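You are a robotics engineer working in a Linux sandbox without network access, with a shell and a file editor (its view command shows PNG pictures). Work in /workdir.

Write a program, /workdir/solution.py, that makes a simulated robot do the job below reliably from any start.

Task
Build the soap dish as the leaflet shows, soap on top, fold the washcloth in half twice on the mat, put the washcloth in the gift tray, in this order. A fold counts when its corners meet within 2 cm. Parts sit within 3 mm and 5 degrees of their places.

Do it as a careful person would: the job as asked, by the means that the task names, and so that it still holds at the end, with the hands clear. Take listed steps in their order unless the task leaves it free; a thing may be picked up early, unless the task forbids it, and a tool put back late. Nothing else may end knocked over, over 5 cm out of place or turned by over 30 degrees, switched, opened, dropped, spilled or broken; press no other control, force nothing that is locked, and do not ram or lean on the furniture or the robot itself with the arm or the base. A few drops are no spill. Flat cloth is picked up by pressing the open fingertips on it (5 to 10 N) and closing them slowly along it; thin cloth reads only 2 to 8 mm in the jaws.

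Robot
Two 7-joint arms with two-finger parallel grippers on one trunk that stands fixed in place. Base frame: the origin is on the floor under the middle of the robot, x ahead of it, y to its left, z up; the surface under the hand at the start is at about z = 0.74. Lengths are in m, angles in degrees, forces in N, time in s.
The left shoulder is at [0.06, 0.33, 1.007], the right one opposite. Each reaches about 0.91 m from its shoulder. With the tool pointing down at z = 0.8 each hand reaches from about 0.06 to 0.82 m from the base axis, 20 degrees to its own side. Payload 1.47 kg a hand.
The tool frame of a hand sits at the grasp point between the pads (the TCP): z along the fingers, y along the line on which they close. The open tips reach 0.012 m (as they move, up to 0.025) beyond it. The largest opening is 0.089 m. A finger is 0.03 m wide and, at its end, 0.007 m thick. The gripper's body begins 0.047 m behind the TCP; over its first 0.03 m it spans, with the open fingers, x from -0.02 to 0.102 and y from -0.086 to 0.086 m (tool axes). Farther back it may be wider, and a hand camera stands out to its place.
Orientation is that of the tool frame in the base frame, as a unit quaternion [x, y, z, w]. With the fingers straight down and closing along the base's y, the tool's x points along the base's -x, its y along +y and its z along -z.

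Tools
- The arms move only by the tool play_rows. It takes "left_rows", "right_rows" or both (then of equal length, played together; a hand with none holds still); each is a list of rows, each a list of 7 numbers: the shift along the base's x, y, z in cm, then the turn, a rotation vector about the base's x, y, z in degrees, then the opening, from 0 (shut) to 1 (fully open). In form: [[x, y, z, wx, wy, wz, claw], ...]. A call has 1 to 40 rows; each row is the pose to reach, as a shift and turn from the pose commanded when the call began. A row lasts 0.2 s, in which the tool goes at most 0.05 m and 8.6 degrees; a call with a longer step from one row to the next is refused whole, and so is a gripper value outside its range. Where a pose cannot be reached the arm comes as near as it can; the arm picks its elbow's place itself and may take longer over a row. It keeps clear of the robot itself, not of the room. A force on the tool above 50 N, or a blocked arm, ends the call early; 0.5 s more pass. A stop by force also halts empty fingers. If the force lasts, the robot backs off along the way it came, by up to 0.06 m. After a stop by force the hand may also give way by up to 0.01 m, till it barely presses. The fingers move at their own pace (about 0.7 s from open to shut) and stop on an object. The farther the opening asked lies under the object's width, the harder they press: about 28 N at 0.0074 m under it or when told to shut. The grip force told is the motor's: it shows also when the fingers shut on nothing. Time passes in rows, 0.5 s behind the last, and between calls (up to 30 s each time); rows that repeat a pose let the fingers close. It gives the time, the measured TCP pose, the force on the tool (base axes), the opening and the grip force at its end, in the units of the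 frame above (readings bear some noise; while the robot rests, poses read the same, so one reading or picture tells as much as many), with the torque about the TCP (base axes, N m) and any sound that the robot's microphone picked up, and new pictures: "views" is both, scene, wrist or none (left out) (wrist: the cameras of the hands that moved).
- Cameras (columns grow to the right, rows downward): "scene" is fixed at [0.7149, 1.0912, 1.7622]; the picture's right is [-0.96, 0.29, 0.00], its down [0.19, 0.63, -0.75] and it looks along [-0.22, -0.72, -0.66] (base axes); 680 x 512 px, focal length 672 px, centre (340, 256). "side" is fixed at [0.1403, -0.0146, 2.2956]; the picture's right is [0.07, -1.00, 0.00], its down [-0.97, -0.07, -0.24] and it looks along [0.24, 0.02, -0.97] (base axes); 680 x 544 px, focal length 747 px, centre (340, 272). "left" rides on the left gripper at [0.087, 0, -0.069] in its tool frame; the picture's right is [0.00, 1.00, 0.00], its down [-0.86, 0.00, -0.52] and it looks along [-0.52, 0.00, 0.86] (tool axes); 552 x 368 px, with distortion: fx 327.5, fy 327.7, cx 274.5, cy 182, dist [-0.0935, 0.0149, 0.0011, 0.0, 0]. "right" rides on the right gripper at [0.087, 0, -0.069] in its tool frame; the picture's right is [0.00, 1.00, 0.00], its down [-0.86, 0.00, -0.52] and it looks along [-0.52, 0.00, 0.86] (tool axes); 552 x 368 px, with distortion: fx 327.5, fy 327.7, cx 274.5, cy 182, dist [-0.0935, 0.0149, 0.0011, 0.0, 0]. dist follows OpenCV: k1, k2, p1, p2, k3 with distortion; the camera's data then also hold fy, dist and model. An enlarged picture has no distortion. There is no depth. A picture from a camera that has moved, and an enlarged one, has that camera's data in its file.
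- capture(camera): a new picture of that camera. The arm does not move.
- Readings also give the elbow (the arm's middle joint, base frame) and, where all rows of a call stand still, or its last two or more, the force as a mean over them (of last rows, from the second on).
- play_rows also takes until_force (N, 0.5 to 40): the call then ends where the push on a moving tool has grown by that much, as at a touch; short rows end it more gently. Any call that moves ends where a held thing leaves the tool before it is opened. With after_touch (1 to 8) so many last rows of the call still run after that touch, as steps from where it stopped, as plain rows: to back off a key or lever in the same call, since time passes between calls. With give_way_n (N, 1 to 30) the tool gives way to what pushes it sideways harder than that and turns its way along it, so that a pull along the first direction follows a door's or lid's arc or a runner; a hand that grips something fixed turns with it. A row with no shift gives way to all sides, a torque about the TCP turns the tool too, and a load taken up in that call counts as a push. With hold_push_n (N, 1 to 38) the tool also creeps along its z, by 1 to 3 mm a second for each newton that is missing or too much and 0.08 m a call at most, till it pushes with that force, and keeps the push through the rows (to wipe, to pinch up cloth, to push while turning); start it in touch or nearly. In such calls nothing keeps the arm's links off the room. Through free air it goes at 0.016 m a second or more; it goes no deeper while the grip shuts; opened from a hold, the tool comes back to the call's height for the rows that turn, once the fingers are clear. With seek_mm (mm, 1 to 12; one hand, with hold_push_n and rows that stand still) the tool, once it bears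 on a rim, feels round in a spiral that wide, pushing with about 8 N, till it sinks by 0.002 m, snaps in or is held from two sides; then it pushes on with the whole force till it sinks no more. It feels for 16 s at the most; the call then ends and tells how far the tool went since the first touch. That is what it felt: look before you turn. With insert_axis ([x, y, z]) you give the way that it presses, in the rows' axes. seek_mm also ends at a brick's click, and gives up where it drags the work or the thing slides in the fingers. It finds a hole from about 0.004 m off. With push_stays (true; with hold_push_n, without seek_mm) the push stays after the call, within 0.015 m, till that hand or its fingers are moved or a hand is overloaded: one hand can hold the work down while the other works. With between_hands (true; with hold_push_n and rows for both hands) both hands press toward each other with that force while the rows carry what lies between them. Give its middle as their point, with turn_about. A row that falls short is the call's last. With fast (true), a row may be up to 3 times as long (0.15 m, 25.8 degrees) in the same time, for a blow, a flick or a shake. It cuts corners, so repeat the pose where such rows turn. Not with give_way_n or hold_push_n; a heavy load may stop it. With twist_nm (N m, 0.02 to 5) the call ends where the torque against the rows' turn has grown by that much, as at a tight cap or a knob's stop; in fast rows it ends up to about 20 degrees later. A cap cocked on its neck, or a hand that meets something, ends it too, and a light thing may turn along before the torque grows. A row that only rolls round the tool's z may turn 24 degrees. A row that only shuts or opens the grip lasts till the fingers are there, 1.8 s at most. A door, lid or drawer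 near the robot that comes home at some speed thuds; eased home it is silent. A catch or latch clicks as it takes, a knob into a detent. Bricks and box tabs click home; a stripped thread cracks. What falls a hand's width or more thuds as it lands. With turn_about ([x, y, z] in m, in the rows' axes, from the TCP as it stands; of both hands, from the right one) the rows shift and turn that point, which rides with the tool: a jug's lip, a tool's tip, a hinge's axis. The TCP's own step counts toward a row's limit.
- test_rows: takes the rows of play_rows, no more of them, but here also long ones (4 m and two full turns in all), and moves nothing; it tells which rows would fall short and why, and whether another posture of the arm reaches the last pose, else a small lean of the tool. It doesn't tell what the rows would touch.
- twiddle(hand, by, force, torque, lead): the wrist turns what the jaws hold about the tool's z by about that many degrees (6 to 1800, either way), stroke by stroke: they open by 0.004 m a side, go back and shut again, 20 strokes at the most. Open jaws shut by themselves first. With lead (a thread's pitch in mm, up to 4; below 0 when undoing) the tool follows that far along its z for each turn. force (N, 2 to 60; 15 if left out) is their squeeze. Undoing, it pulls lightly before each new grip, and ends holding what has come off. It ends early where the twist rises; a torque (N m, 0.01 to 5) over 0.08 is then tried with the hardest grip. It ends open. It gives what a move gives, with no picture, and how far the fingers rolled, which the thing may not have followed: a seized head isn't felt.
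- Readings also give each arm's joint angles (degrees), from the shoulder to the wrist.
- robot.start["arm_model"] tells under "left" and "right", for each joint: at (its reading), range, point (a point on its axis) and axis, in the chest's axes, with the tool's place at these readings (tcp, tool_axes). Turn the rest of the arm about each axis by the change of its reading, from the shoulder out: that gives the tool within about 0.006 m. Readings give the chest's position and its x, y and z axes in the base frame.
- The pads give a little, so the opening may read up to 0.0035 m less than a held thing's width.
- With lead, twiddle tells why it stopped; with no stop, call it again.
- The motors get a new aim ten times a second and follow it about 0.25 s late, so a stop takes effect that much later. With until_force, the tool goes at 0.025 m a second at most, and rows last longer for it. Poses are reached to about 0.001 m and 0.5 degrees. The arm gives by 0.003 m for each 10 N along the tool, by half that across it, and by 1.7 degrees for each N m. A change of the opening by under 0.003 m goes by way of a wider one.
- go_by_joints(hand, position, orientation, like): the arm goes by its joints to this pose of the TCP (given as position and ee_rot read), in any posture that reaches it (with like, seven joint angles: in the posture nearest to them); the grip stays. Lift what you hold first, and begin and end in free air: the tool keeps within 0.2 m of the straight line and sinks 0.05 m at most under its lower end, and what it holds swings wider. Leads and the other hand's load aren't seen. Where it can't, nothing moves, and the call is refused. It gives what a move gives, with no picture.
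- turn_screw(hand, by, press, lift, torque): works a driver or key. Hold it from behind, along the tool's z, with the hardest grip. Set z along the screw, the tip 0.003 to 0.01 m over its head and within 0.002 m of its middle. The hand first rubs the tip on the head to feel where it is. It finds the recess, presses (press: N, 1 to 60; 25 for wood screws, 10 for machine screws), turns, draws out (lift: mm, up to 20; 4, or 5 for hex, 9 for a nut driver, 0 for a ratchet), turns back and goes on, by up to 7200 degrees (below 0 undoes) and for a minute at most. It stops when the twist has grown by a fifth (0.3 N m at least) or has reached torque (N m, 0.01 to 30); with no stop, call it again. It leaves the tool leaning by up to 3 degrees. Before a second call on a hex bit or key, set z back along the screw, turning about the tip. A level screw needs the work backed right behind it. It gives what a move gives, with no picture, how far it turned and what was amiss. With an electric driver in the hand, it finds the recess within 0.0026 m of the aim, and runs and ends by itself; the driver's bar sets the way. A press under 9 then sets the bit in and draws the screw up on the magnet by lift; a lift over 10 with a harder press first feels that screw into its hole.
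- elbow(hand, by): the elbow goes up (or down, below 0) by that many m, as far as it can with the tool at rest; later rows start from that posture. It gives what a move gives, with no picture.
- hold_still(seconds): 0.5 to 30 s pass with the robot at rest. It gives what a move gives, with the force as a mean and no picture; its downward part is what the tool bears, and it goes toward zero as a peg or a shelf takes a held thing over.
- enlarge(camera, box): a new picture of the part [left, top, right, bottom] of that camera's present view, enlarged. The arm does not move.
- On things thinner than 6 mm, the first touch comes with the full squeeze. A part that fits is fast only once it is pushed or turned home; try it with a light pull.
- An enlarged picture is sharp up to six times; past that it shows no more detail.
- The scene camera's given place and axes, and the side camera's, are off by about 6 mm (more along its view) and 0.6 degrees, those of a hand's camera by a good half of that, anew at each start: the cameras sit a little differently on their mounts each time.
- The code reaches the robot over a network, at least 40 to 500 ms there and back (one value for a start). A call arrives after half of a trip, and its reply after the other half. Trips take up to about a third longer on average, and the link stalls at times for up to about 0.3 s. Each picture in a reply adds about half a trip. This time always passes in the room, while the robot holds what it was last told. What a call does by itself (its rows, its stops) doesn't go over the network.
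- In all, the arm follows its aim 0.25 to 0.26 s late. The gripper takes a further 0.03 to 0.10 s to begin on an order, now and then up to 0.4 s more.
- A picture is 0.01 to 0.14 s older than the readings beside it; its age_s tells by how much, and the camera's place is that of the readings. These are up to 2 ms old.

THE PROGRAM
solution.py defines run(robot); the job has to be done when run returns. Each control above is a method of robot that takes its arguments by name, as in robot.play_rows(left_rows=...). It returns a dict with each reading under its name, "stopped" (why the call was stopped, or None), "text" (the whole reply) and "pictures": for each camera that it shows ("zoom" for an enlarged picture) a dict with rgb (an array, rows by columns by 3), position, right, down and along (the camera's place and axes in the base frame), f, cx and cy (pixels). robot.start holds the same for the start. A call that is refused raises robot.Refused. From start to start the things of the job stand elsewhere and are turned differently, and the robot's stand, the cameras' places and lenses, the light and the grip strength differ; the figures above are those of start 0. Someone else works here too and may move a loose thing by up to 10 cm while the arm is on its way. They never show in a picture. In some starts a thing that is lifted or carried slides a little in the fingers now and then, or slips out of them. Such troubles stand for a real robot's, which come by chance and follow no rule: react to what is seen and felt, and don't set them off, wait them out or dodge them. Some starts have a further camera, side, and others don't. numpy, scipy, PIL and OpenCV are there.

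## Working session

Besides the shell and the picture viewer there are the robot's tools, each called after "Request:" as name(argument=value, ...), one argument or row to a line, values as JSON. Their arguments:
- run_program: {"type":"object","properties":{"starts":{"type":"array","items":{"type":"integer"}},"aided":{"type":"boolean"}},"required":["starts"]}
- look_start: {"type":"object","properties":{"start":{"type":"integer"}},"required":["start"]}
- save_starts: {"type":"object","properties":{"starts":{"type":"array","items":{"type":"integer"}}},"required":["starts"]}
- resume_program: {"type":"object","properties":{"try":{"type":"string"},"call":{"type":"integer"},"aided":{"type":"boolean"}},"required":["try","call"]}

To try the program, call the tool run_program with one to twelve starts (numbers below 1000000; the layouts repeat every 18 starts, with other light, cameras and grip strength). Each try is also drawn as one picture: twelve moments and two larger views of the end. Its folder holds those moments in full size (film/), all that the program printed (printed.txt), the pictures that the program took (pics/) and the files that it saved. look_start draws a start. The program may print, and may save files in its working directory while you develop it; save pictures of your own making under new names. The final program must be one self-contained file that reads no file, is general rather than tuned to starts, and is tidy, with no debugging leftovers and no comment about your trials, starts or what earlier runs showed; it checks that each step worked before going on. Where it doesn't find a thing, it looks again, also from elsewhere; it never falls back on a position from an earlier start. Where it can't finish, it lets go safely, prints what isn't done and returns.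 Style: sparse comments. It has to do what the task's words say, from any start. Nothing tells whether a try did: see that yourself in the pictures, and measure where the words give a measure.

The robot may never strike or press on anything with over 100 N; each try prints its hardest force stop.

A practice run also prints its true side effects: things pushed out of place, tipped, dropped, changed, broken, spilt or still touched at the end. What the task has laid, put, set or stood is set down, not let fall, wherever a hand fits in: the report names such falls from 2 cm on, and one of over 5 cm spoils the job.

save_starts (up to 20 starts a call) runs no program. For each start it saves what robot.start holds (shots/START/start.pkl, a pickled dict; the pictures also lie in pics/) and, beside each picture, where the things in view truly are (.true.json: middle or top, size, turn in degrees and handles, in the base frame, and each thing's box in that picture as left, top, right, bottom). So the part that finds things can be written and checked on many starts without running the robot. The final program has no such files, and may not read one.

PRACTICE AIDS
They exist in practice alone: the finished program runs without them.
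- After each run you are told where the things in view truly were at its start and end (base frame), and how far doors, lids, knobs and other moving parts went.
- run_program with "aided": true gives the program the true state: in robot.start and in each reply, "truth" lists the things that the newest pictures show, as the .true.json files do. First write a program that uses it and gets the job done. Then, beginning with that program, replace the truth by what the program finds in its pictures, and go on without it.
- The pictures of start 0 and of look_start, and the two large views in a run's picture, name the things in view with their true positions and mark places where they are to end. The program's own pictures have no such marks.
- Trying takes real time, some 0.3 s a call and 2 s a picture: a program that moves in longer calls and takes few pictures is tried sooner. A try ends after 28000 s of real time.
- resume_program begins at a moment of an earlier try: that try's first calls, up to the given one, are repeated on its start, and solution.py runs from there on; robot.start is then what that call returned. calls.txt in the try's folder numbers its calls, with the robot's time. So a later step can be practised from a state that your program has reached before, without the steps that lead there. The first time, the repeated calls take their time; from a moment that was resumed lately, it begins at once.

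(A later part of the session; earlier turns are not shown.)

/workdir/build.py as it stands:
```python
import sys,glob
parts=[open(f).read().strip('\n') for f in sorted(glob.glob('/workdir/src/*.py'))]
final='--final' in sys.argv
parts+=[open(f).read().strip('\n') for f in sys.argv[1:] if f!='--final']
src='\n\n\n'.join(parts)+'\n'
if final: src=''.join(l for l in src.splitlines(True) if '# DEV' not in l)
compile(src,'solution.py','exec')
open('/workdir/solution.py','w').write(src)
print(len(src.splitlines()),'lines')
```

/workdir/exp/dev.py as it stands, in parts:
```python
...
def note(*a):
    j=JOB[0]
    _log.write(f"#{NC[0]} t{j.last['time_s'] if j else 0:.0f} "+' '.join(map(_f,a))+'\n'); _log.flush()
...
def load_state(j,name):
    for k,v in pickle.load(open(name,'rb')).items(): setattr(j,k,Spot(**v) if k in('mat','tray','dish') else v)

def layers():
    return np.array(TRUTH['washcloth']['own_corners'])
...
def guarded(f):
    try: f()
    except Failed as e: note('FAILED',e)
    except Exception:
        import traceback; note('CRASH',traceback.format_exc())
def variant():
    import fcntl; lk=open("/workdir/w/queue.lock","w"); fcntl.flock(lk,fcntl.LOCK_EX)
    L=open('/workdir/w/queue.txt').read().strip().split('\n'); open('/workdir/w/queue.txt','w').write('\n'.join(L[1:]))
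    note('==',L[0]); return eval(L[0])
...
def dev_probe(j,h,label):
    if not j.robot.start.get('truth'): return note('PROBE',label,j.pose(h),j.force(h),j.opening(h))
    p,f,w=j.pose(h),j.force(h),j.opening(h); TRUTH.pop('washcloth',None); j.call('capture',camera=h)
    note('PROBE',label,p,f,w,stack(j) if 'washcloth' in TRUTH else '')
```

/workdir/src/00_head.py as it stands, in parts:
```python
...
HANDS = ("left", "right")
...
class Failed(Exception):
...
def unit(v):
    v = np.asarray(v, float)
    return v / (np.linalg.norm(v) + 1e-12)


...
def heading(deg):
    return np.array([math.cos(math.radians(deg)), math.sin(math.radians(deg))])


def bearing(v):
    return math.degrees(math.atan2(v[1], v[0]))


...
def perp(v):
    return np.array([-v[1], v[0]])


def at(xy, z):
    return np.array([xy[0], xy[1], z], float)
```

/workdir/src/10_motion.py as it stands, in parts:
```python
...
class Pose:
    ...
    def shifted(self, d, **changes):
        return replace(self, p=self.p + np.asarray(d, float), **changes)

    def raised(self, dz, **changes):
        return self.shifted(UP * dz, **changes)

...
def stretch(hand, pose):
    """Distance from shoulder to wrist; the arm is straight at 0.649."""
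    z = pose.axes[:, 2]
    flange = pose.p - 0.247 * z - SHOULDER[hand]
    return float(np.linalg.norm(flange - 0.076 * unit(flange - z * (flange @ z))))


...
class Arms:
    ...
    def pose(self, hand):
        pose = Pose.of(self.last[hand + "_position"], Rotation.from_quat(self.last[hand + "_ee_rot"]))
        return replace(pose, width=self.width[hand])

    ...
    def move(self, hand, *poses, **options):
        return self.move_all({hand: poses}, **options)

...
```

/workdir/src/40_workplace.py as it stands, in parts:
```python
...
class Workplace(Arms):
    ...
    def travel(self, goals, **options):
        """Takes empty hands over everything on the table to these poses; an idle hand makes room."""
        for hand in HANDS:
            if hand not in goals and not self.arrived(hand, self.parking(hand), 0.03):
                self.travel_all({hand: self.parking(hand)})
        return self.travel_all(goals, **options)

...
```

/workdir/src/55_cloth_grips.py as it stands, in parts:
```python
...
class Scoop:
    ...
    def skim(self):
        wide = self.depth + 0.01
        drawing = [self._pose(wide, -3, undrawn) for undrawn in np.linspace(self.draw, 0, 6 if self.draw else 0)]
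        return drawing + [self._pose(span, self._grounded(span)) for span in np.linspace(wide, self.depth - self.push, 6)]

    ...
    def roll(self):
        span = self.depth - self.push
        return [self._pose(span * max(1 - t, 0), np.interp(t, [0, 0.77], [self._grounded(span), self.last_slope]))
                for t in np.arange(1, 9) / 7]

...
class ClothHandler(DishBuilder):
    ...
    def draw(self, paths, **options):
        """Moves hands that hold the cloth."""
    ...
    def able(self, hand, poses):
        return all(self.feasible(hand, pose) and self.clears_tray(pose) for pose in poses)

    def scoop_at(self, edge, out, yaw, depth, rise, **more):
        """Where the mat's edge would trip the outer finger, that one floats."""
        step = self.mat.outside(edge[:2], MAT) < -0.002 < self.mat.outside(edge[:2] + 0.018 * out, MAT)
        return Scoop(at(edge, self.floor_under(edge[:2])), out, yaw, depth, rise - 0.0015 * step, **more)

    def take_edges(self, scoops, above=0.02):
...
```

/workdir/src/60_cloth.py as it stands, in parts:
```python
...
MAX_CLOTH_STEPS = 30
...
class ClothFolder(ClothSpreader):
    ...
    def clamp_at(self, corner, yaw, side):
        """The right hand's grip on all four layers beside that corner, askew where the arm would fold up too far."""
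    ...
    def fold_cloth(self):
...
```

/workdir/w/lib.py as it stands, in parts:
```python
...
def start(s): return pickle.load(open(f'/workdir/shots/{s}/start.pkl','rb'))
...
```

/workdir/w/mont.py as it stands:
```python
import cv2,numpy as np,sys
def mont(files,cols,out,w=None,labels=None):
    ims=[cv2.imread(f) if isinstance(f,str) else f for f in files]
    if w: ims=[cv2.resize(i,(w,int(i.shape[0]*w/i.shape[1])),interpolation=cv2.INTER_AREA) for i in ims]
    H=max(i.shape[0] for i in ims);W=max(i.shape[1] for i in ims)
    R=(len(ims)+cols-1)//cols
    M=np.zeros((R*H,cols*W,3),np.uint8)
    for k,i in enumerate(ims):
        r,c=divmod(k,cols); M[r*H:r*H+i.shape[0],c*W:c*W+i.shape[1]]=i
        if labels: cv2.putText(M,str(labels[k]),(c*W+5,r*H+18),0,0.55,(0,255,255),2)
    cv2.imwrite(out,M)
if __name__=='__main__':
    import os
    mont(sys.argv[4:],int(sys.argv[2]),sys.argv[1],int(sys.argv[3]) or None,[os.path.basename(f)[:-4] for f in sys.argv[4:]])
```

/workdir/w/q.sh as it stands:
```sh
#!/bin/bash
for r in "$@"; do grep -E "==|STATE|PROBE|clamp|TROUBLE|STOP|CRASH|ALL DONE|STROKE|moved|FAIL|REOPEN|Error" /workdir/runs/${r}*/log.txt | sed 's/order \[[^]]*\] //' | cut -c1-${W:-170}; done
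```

```bash
cd /workdir; cat > exp/r7.py <<'E'
V={}
def pull(self, corners):
    side=self.fold_side
    k1,k4=corners[:2][::side]; k2,k3=corners[:1:-1][::side]
    e=heading(self.fold_yaw); out=-side*perp(e); d=V.get('d',.03)
    edge=k4.p[:2]+unit(k3.p-k4.p)[:2]*V.get('inset',.03)
    centre=np.mean([c.p for c in corners],0)[:2]; hold=edge-d*out
    lead=unit(edge-V.get('eff',.02)*out-centre)
    room=self.clamp_at(k1.p,self.fold_yaw,side).room
    length=(V.get('room',.021)-room)/-(lead@heading(self.mat.yaw)); shift=at(lead*length,0)
    ways=[]
    for hand,cam in itertools.product(HANDS,(90,-90)):
        scoop=self.scoop_at(edge,out,bearing(out)+cam,d,V.get('rise',.0135),push=V.get('push',.008),last_slope=V.get('last',-10))
        poses=scoop.extremes+[scoop.roll[-1].shifted(shift)]
        if self.able(hand,poses) and min(stretch(hand,p) for p in poses)>.2: ways.append((max(stretch(hand,p) for p in poses),len(ways),hand,scoop))
    _,_,hand,scoop=min(ways)
    note('pull',hand,edge,bearing(lead),length,scoop.yaw)
    self.travel({hand:scoop.skim[0].raised(.08)})
    self.take_edges({hand:scoop},.025)
    dev_probe(self,hand,'hitched')
    a=self.pose(hand).raised(V.get('up',.006))
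    self.draw({hand:[a,a.shifted(shift),a.shifted(shift)]},step=.012)
    dev_probe(self,hand,'pulled')
    a=self.aim[hand]
    self.move(hand,*[a.shifted(at(out*u,up),width=w) for u,up,w in ((0.004,0,0.02),(0.012,0.004,0.035),(0.025,0.02,0.04),(0.03,0.07,0.04))],step=0.012)
    self.cloth_at=centre+shift[:2]
ClothFolder.push_to_edge=pull
def run(robot):
    j=ClothFolder(robot); JOB[0]=j; V.update(variant()); load_state(j,'/workdir/runs/'+V['st']+'.pkl'); note('DISH DONE')
    for t in robot.start.get('truth',[]): TRUTH[t['name']]=t
    j.order=np.argsort(layers()[:,2])
    def stop(o): raise Failed('reopen')
    j.open_further=stop; globals().update(MAX_CLOTH_STEPS=V.get('steps',3))
    guarded(lambda: (j.fold_cloth(),note('ALL DONE')))
E
cat > w/queue.txt <<'E'
dict(st='051_start8/state189')
E
python3 build.py exp/dev.py exp/r7.py && python3 w/undef.py
```

```text
2211 lines
undefined {}
self attrs set()
unused ['save_state'] ['T0']
```

Request:
resume_program(
  try="051_start8",
  call=189,
  aided=true,
)

```text
start 8: the program ran to its end; ended at 460 s after 28 calls; force stops 0; side effects: none; picture: runs/076_start8/film.png
truly, at the start (base frame, m): slat middle [0.38, 0.064, 0.75], turned 48.0 degrees; slat middle [0.432, 0.218, 0.748], turned -141.0 degrees; slat middle [0.419, -0.098, 0.75], turned 96.0 degrees; slat middle [0.402, 0.439, 0.748], turned 94.0 degrees; slat middle [0.592, 0.0, 0.75], turned -85.0 degrees; slat middle [0.395, 0.137, 0.75], turned 78.0 degrees; orange soap middle [0.542, -0.467, 0.757], turned 25.0 degrees; washcloth middle [0.58, 0.342, 0.76], its own corners [[0.583, 0.341, 0.743], [0.632, 0.234, 0.743], [0.465, 0.377, 0.743], [0.625, 0.48, 0.744]], 34% lying open; mat top [0.512, -0.04, 0.742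], turned 90.0 degrees; gift tray inside top [0.542, -0.467, 0.744], turned -147.0 degrees; soap dish middle [0.452, -0.328, 0.752], turned 33.0 degrees; gift tray middle [0.507, -0.413, 0.752], turned 33.0 degrees
truly, at the end (base frame, m): slat middle [0.437, -0.338, 0.761], turned 34.0 degrees; slat middle [0.481, -0.309, 0.761], turned -146.0 degrees; slat middle [0.394, -0.366, 0.761], turned 34.0 degrees; slat middle [0.502, -0.295, 0.761], turned 34.0 degrees; slat middle [0.416, -0.352, 0.761], turned -146.0 degrees; slat middle [0.459, -0.323, 0.761], turned 34.0 degrees; orange soap middle [0.449, -0.33, 0.783], turned 34.0 degrees; washcloth middle [0.545, -0.449, 0.756], its own corners [[0.579, -0.349, 0.754], [0.578, -0.352, 0.76], [0.562, -0.359, 0.769], [0.578, -0.357, 0.747]], 26% lying open; mat top [0.512, -0.04, 0.742], turned 90.0 degrees; gift tray inside top [0.542, -0.467, 0.744], turned -147.0 degrees; gift tray middle [0.507, -0.413, 0.752], turned 33.0 degrees; soap dish middle [0.448, -0.331, 0.752], turned 34.0 degrees
```

```bash
cd /workdir; W=210 w/q.sh 076; grep -hE " pull |scoop|touch" runs/076*/log.txt; python3 w/mont.py w/a.png 4 460 $(ls runs/076_start8/pics/*.png | tail -n +2)
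```

```text
#0 t393 == dict(st='051_start8/state189')
#2 t396 STATE 2 True along [0, 10, 9, -2] across [0, -2, 3, 5] z [5, 12, 19, 29] xy 13 xyz 25
#2 t396 clamp [[0.3854 0.091] 177.1 -0.09528] -2.946
#10 t410 PROBE hitched P<410.5,-12.6,782.4 y-2.6 l0.7,9.6> [0.8 -4.3 7.8] 0.0102 along [0, 9, 8, -8] across [0, -1, 3, 1] z [5, 12, 19, 26] xy 17
#12 t414 PROBE pulled P<293.9,-145.8,783.0 y-2.6 l0.4,10.2> [-0.2 -0.2 1.1] 0.0096 along [0, 5, 4, -13] across [0, -13, -12, -14] z [-14, -7, 4, 12] xy 19
#15 t421 STATE 2 True along [0, 6, 5, -11] across [0, -12, -12, -15] z [-14, -8, 4, 11] xy 19 xyz 31
#15 t421 clamp [[0.2732 -0.04125] 170.5 0.01614] 0.5364
#23 t442 PROBE shut P<282.0,-46.8,778.1 y-104.1 l44.0,2.4> [-0.1 -0.1 0.2] 0.0105 along [0, 2, 0, -16] across [0, -7, -2, -10] z [40, 53, 57, 56] xy 19
#28 t460 STATE 2 True along [0, 5, 2, -15] across [0, -7, -4, -6] z [7, 14, 20, 29] xy 20 xyz 27
#28 t460 ALL DONE
#2 t396 pull left [0.4084 -0.03645] -130 0.18 -2.946
#7 t405 edge touch [1.103 0.2238 0.8249] [-0.7 -1.3 3.1]
#8 t407 scoop [[0.0221 [-0.3 -3 4.2]]]
#9 t410 scoop [[0.0102 [0.8 -4.3 7.8]]]
```

View /workdir/w/a.png

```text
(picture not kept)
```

```bash
cd /workdir; for s in 21 22 25 27 29 31 32 35; do echo "== $s"; grep -E "STATE [12]|PROBE (arc|down|dragged)|scoop|edge touch|both layers|corner " runs/071_start$s/log.txt | awk '/STATE 1/{p=1} p{print} /STATE 2/{p=0}' | sed -E 's/order \[[^]]*\] //; s/ t[0-9]+ / /; s/ z \[.*//; s/across/ac/' | cut -c1-150; done
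```

```text
== 21
#297 STATE 1 True top-bottom (-1,1) (1,1)
#299 corner <533.9,76.7,749.0 y133.9 s0.67> <530.9,76.1,749.0 y130.7 s0.93>
#303 edge touch [0.9278 0.1344 2.438] [-0.6 -0.4 2.4]
#304 scoop [[0.0187 [0.6 3.8 5.9]]]
#305 scoop [[0.0043 [3.3 1.4 8.2]]]
#308 PROBE arc P<570.6,-218.5,779.6 y-178.9 l-1.1,34.7> [0.5 1.4 0.4] 0.0028 along [0, 2, -6, -17] ac [0, 1, 0, 2]
#310 PROBE down P<570.7,-218.6,776.7 y-178.9 l-1.3,34.7> [-1.6 2.3 3.3] 0.0028 along [0, 1, -6, -17] ac [0, 1, 0, 2]
#312 PROBE dragged P<570.7,-225.7,775.7 y-178.8 l-1.4,34.9> [-0.3 2.8 4.4] 0.0028 along [0, 3, 1, -10] ac [0, 0, 0, 1]
#316 STATE 2 True along [0, 4, 6, -9] ac [0, 1, -1, 0]
== 22
#318 STATE 1 True top-bottom (-3,1) (-2,0)
#319 corner <434.1,-137.9,749.0 y-133.1 s1.00> <433.2,-137.5,749.0 y-129.5 s1.00>
#322 edge touch [-0.2838 -1.237 0.5268] [-1.1 1.7 2.5]
#323 scoop [[0.0177 [0 -1 7.9]]]
#324 scoop [[0.0049 [3.5 -1.1 7.7]]]
#327 PROBE arc P<468.9,158.3,780.0 y179.8 l-0.4,-34.5> [0.4 -1.3 1.4] 0.0035 along [0, 1, -5, -13] ac [0, -2, -3, 0]
#329 PROBE down P<469.2,158.5,776.9 y179.6 l-0.5,-34.5> [0 -0.6 2.6] 0.0035 along [0, 1, -4, -13] ac [0, -2, -2, 0]
#331 PROBE dragged P<468.6,167.4,776.2 y179.6 l-0.5,-34.7> [-0.1 -3.4 4.1] 0.0035 along [0, 7, 3, -6] ac [0, -3, -3, 0]
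#333 STATE 2 True along [0, 7, 7, -7] ac [0, -3, -6, -1]
#424 STATE 1 True top-bottom (0,-6) (-2,-5)
#425 corner <433.5,-148.3,749.0 y-130.7 s1.00> <429.5,-144.3,749.0 y-133.8 s1.00>
#428 edge touch [0.6721 -1.339 1.929] [-0.9 -0.1 3.1]
#429 scoop [[0.0173 [-0.9 -3 6.4]]]
#430 scoop [[0.0028 [1.1 -4.5 9.4]]]
#430 TROUBLE the fingers did not take both layers flat
#437 STATE 1 True top-bottom (-1,1) (-2,-5)
#438 corner <432.0,-139.7,749.0 y-132.5 s1.00> <428.4,-136.4,749.0 y-139.9 s0.90>
#442 edge touch [0.4707 -0.3093 1.027] [-0.9 0.8 2.6]
#443 scoop [[0.0179 [-1.8 1 7.8]]]
#444 scoop [[0.0043 [1.3 0.1 7.3]]]
#447 PROBE arc P<468.0,152.7,781.7 y178.1 l-1.2,-34.5> [0.5 -2.1 1.2] 0.0043 along [0, -5, -13, -21] ac [0, -2, 1, 2]
#449 PROBE down P<468.1,153.2,778.4 y178.1 l-1.2,-34.7> [-1.1 -0.8 2.5] 0.0049 along [0, -5, -11, -19] ac [0, -2, 2, 2]
#451 PROBE dragged P<467.8,161.8,777.7 y178.0 l-1.1,-34.8> [-1.5 -4 4.9] 0.0049 along [0, 0, -4, -14] ac [0, -2, 1, 2]
#453 STATE 2 True along [0, 0, 0, -11] ac [0, -2, 0, 4]
== 25
#268 STATE 1 True top-bottom (-2,1) (-4,-0)
#270 corner <530.2,91.3,749.0 y122.2 s1.00> <527.0,88.3,749.0 y129.3 s1.00>
#274 edge touch [1.307 -0.1514 0.3268] [-1.2 0.1 2.7]
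#275 scoop [[0.0175 [-0.4 0.4 3.4]]]
#276 scoop [[0.0032 [1.2 0.9 7.3]]]
#276 TROUBLE the fingers did not take both layers flat
#283 STATE 1 True top-bottom (-3,-1) (-4,-0)
#285 corner <526.6,83.6,749.0 y129.0 s0.91> <526.1,83.4,749.0 y127.6 s1.00>
#288 edge touch [-0.8795 -0.4393 1.027] [0.7 -0.4 2.2]
#289 scoop [[0.0183 [0.4 1.4 7.1]]]
#290 scoop [[0.0045 [-0.4 -1.5 9.6]]]
#293 PROBE arc P<511.8,-203.1,780.3 y171.3 l4.6,34.2> [0.4 0.6 1.1] 0.0036 along [0, 0, -10, -19] ac [0, -4, -2, 1]
#295 PROBE down P<512.2,-203.2,776.4 y171.3 l4.6,34.3> [-1 0.2 3.3] 0.0036 along [0, -1, -10, -20] ac [0, -3, -2, 2]
#297 PROBE dragged P<511.4,-210.5,775.7 y171.6 l4.5,34.5> [1.3 3.2 3.7] 0.0036 along [0, 1, -2, -11] ac [0, -4, -1, 2]
#300 STATE 2 True along [0, 2, 1, -12] ac [0, -4, -3, 1]
#367 STATE 1 True top-bottom (-3,-1) (-1,-1)
#369 corner <525.9,84.3,749.0 y125.8 s1.00> <526.5,83.3,749.0 y124.9 s1.00>
#372 edge touch [0.1337 0.2187 0.5268] [-0.4 0.4 3.4]
#373 scoop [[0.0176 [0.6 2.2 7.3]]]
#374 scoop [[0.0031 [0.1 0.5 7.2]]]
#374 TROUBLE the fingers did not take both layers flat
#381 STATE 1 True top-bottom (-4,-1) (-1,-1)
#383 corner <524.3,86.1,749.0 y123.6 s1.00> <524.5,85.3,749.0 y123.3 s1.00>
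#387 edge touch [-0.3541 0.5777 0.5268] [-0.1 -0.8 1.6]
#388 scoop [[0.0175 [-1.1 2.1 6.5]]]
#389 scoop [[0.0028 [0.7 0.8 8.2]]]
#389 TROUBLE the fingers did not take both layers flat
#396 STATE 1 True top-bottom (-1,0) (-1,-1)
#398 corner <524.2,84.1,749.0 y121.4 s0.97> <521.7,82.0,749.0 y128.0 s0.97>
#402 edge touch [0.9356 0.287 0.5268] [-1.2 0.2 3]
#403 scoop [[0.0176 [-0.5 1 5.7]]]
#404 scoop [[0.0028 [1.6 0.5 7.4]]]
#404 TROUBLE the fingers did not take both layers flat
#411 STATE 1 True top-bottom (-4,3) (-1,-1)
#414 corner <521.5,83.2,749.0 y122.3 s1.00> <519.2,79.4,749.0 y135.6 s0.84>
#418 edge touch [0.7729 0.9245 0.6268] [0.2 0.8 2.8]
#419 scoop [[0.0169 [0.6 2.5 6.6]]]
#420 scoop [[0.0048 [1 1 8]]]
#423 PROBE arc P<517.7,-212.8,780.6 y172.3 l4.4,34.5> [-0.3 0.1 0.9] 0.0036 along [0, -1, -7, -17] ac [0, -1, 2, 7]
#425 PROBE down P<517.9,-213.6,776.1 y172.4 l4.5,34.5> [0.6 0.4 3.4] 0.0036 along [0, 0, -7, -17] ac [0, -1, 3, 8]
#427 PROBE dragged P<516.5,-221.2,775.0 y172.4 l4.5,34.7> [0.7 2.4 3.9] 0.0036 along [0, 6, 1, -9] ac [0, -1, 3, 8]
#430 STATE 2 True along [0, 6, 6, -8] ac [0, -1, 1, 6]
#576 STATE 1 True top-bottom (-5,-1) (-1,1)
#578 corner <528.8,88.8,749.0 y124.0 s1.00> <527.2,87.4,749.0 y127.1 s1.00>
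#585 edge touch [2.75 1.547 -0.07318] [-0.6 -0.1 3.4]
#586 scoop [[0.018 [0.2 1.9 6.7]]]
#587 scoop [[0.0033 [1.5 -0.4 7]]]
#587 TROUBLE the fingers did not take both layers flat
#594 STATE 1 True top-bottom (-4,2) (-2,0)
#596 corner <527.5,87.3,749.0 y123.7 s1.00> <524.7,83.6,749.0 y132.3 s0.86>
#600 edge touch [1.435 1.179 0.8268] [0.1 -0.4 2.6]
#601 scoop [[0.0178 [-0.5 -1.7 7]]]
#602 scoop [[0.0061 [0.3 0.8 8.6]]]
#605 PROBE arc P<511.1,-210.1,780.3 y170.8 l5.1,34.1> [-0.1 -0.6 -0.1] 0.0028 along [0, 1, -8, -20] ac [0, -2, 2, 8]
#607 PROBE down P<511.2,-210.0,776.2 y170.9 l5.1,34.1> [-0.5 -0.1 2.3] 0.0028 along [0, 1, -9, -20] ac [0, -1, 3, 8]
#609 PROBE dragged P<509.9,-217.4,775.0 y171.0 l5.0,34.4> [-0.9 3 3.7] 0.0028 along [0, 8, 0, -12] ac [0, -3, 1, 7]
== 27
#204 STATE 1 True top-bottom (-3,-3) (-2,-1)
#205 corner <461.5,251.9,749.0 y119.1 s1.00> <457.6,249.3,749.0 y122.2 s1.00>
#209 edge touch [1.957 0.4652 1.416] [-1.5 -0.9 2.9]
#210 scoop [[0.019 [0.1 2.1 5.6]]]
#211 scoop [[0.0052 [1.3 3.1 9.3]]]
#214 PROBE arc P<442.2,-52.0,781.9 y169.7 l5.8,34.3> [0.2 0.6 1.2] 0.0056 along [0, 1, -4, -10] ac [0, -3, -2, -1]
#216 PROBE down P<442.1,-53.4,777.8 y169.8 l5.7,34.2> [-1.6 0.6 2.7] 0.0056 along [0, 1, -1, -8] ac [0, -3, -1, 0]
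#218 PROBE dragged P<441.3,-61.5,776.8 y169.9 l5.7,34.4> [-0.2 1.9 3.6] 0.0056 along [0, 1, 7, 0] ac [0, -3, -1, 0]
#225 STATE 2 True along [0, 1, 11, 1] ac [0, -2, -4, -2]
== 29
#249 STATE 1 True top-bottom (-3,3) (0,2)
#251 corner <536.7,17.7,749.0 y132.9 s0.92> <534.3,16.8,749.0 y135.1 s0.86>
#255 edge touch [0.3369 0.5899 1.952] [-1.3 -0.9 2.4]
#256 scoop [[0.0182 [-0.1 4.6 6.8]]]
#257 scoop [[0.0049 [1.9 3.7 8.7]]]
#260 PROBE arc P<571.8,-281.0,780.5 y-179.9 l-0.9,34.4> [-0.4 1.6 0.6] 0.0049 along [0, 6, 2, -6] ac [0, 0, 0, 4]
#262 PROBE down P<572.2,-281.6,777.2 y-179.9 l-0.9,34.4> [-0.2 0.9 3.9] 0.0049 along [0, 7, 3, -5] ac [0, -1, 0, 5]
#264 PROBE dragged P<571.6,-289.6,776.7 y-179.9 l-0.7,34.5> [-0.4 3 3.1] 0.0049 along [0, 14, 10, 3] ac [0, -1, 0, 5]
#266 STATE 2 True along [0, 15, 18, 11] ac [0, -1, -2, 0]
#331 STATE 1 True top-bottom (-1,-3) (-5,-5)
#333 corner <535.5,22.6,749.0 y133.6 s1.00> <530.9,20.9,749.0 y136.2 s1.00>
#336 edge touch [0.2036 -0.09474 2.065] [-0.6 -1.3 2.9]
#337 scoop [[0.0191 [-2.7 1.4 7.8]]]
#338 scoop [[0.0041 [4.1 0.2 6.2]]]
#341 PROBE arc P<566.2,-272.7,780.4 y-179.6 l-0.7,34.5> [0.5 -0.1 0.7] 0.0027 along [0, -5, -11, -23] ac [0, -5, -5, -6]
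#343 PROBE down P<566.6,-272.3,775.8 y-179.5 l-0.7,34.5> [-0.6 -0.6 2.7] 0.0027 along [0, -5, -10, -22] ac [0, -5, -5, -5]
#345 PROBE dragged P<566.4,-278.9,774.8 y-179.3 l-0.7,34.9> [0.5 2.4 2.8] 0.0027 along [0, -5, -6, -18] ac [0, -5, -5, -5]
#348 STATE 2 True along [0, 4, -2, -18] ac [0, -3, -8, -4]
== 31
#204 STATE 1 True top-bottom (-1,-6) (-4,-7)
#206 corner <384.3,-244.8,749.0 y-130.1 s1.00> <381.9,-243.3,749.0 y-128.2 s1.00>
#209 edge touch [-0.2724 -0.6942 0.02682] [-0.6 0.2 3.5]
#210 scoop [[0.0189 [-3.2 -5.7 7]]]
#211 scoop [[0.0036 [1.2 -2.7 8.3]]]
#214 PROBE arc P<421.5,55.7,783.2 y179.5 l-0.8,-35.0> [0.8 1.1 -0.4] 0.0039 along [0, -7, -12, -231] ac [0, -4, -3, -38]
#216 PROBE down P<422.1,56.5,774.7 y179.4 l-0.8,-35.0> [-0.3 -0.7 2.2] 0.0039 along [0, -7, -9, -227] ac [0, -4, -1, -41]
#218 PROBE dragged P<423.3,64.3,773.2 y179.3 l-0.9,-35.3> [-0.5 -3.8 3.7] 0.0044 along [0, 0, -2, -219] ac [0, -3, 0, -44]
#222 STATE 2 False along [0, 0, 0, -219] ac [0, -2, -1, -44]
#325 STATE 1 True top-bottom (-1,-6) (-4,-5)
#328 corner <384.2,-242.0,749.0 y-132.2 s1.00> <382.4,-240.6,749.0 y-130.1 s1.00>
#331 edge touch [0.196 1.312 0.1268] [-0.9 -0.4 3.8]
#332 scoop [[0.0178 [1 -2.1 2.6]]]
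#333 scoop [[0.0046 [1.6 1.2 5.4]]]
#336 PROBE arc P<424.1,54.0,784.4 y179.0 l-0.6,-35.2> [-0.4 -0.4 0.7] 0.0029 along [0, -5, -11, -23] ac [0, -4, 0, 2]
#338 PROBE down P<423.3,54.3,776.6 y179.0 l-0.6,-35.2> [-0.1 0.3 2] 0.0029 along [0, -5, -9, -22] ac [0, -4, 1, 3]
#340 PROBE dragged P<424.3,60.8,775.4 y178.9 l-0.6,-35.6> [-0.7 -3.3 3.2] 0.0029 along [0, -2, -2, -15] ac [0, -4, 2, 4]
#345 STATE 2 True along [0, -1, 1, -15] ac [0, -4, 0, 1]
== 32
#184 STATE 1 True top-bottom (-2,1) (-1,3)
#185 corner <372.4,-414.9,749.0 y-141.8 s1.00> <369.1,-410.4,749.0 y-146.6 s1.00>
#188 edge touch [0.9382 -0.06469 0.4268] [-0.9 -0.4 3.7]
#189 scoop [[0.0169 [-2.7 -3.9 6.7]]]
#190 scoop [[0.0043 [0.5 -2.7 8.8]]]
#193 PROBE arc P<460.0,-127.0,782.3 y169.5 l-6.4,-34.2> [-0.1 -2.2 1.1] 0.0047 along [0, 3, 0, -11] ac [0, -1, 3, 5]
#195 PROBE down P<460.1,-125.3,778.3 y169.5 l-6.4,-34.4> [-0.9 -2 3.5] 0.0047 along [0, 3, 2, -8] ac [0, -1, 4, 5]
#197 PROBE dragged P<461.7,-118.0,776.9 y169.4 l-6.6,-34.6> [-0.8 -3 3.8] 0.0047 along [0, 8, 9, -1] ac [0, 1, 4, 5]
#199 STATE 2 True along [0, 8, 16, 5] ac [0, -1, 0, 2]
#311 STATE 1 True top-bottom (-2,1) (-1,4)
#313 corner <371.3,-412.6,749.0 y-143.9 s1.00> <370.7,-411.7,749.0 y-140.0 s1.00>
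#316 edge touch [1.364 0.2344 -0.07318] [-0.7 0 4.1]
#317 scoop [[0.0179 [-3.7 -5 8.3]]]
#318 scoop [[0.0047 [2.4 -1.9 8.1]]]
#321 PROBE arc P<456.6,-127.4,783.5 y170.1 l-6.4,-34.8> [0.1 -1.1 0.8] 0.0047 along [0, 4, -2, -11] ac [0, -1, -2, -1]
#323 PROBE down P<456.5,-126.8,777.9 y170.1 l-6.3,-34.8> [-0.2 0.5 2.3] 0.0047 along [0, 4, -1, -10] ac [0, -1, -2, -1]
#325 PROBE dragged P<457.6,-119.3,776.5 y170.1 l-6.3,-35.0> [-0.9 -3.3 3.8] 0.0047 along [0, 8, 6, -4] ac [0, -1, -2, -1]
#328 STATE 2 True along [0, 10, 9, 0] ac [0, -2, -4, -2]
#499 STATE 1 True top-bottom (-2,-3) (-2,-0)
#501 corner <372.1,-420.2,749.0 y-144.4 s1.00> <369.2,-416.8,749.0 y-147.1 s1.00>
#505 edge touch [0.3811 0.1429 0.2268] [-1.8 -0.4 2.2]
#506 scoop [[0.0174 [-1.6 -2.9 4]]]
#507 scoop [[0.0045 [2.6 -1 7.2]]]
#510 PROBE arc P<457.5,-135.1,783.0 y169.5 l-6.5,-34.3> [-0.8 -0.5 0.8] 0.0043 along [0, 0, -8, -19] ac [0, -2, -2, 1]
#512 PROBE down P<457.4,-134.5,777.1 y169.5 l-6.5,-34.3> [0.6 0.3 2.7] 0.0043 along [0, 0, -4, -17] ac [0, -2, 1, 4]
#514 PROBE dragged P<458.2,-127.7,775.7 y169.4 l-6.7,-34.7> [-0.8 -3.2 4.2] 0.0045 along [0, 3, 1, -13] ac [0, -1, 1, 4]
#517 STATE 2 True along [0, 3, 4, -9] ac [0, -2, -1, 1]
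== 35
#255 STATE 1 True top-bottom (-2,4) (-2,4)
#256 corner <510.7,210.8,749.0 y109.6 s0.90> <511.7,210.2,749.0 y104.6 s0.58>
#260 edge touch [-0.03026 0.21 1.479] [-1.5 0.1 2.6]
#261 scoop [[0.0183 [-0.5 3.3 6.4]]]
#262 scoop [[0.0045 [2.3 -1.4 8.4]]]
#265 PROBE arc P<440.2,-82.9,780.8 y159.1 l12.0,32.9> [-0.5 0.4 -0.5] 0.0033 along [0, 4, -4, -14] ac [0, -2, -1, -2]
#267 PROBE down P<439.3,-82.5,777.6 y159.1 l12.1,32.9> [1.6 0.7 1.4] 0.0033 along [0, 4, -5, -13] ac [0, -2, -2, -2]
#269 PROBE dragged P<435.7,-90.6,775.9 y159.1 l12.2,33.3> [1.1 3.1 4.6] 0.0033 along [0, 7, 4, -4] ac [0, -3, -3, -3]
#272 STATE 2 True along [0, 8, 7, -6] ac [0, -3, -5, -4]
```

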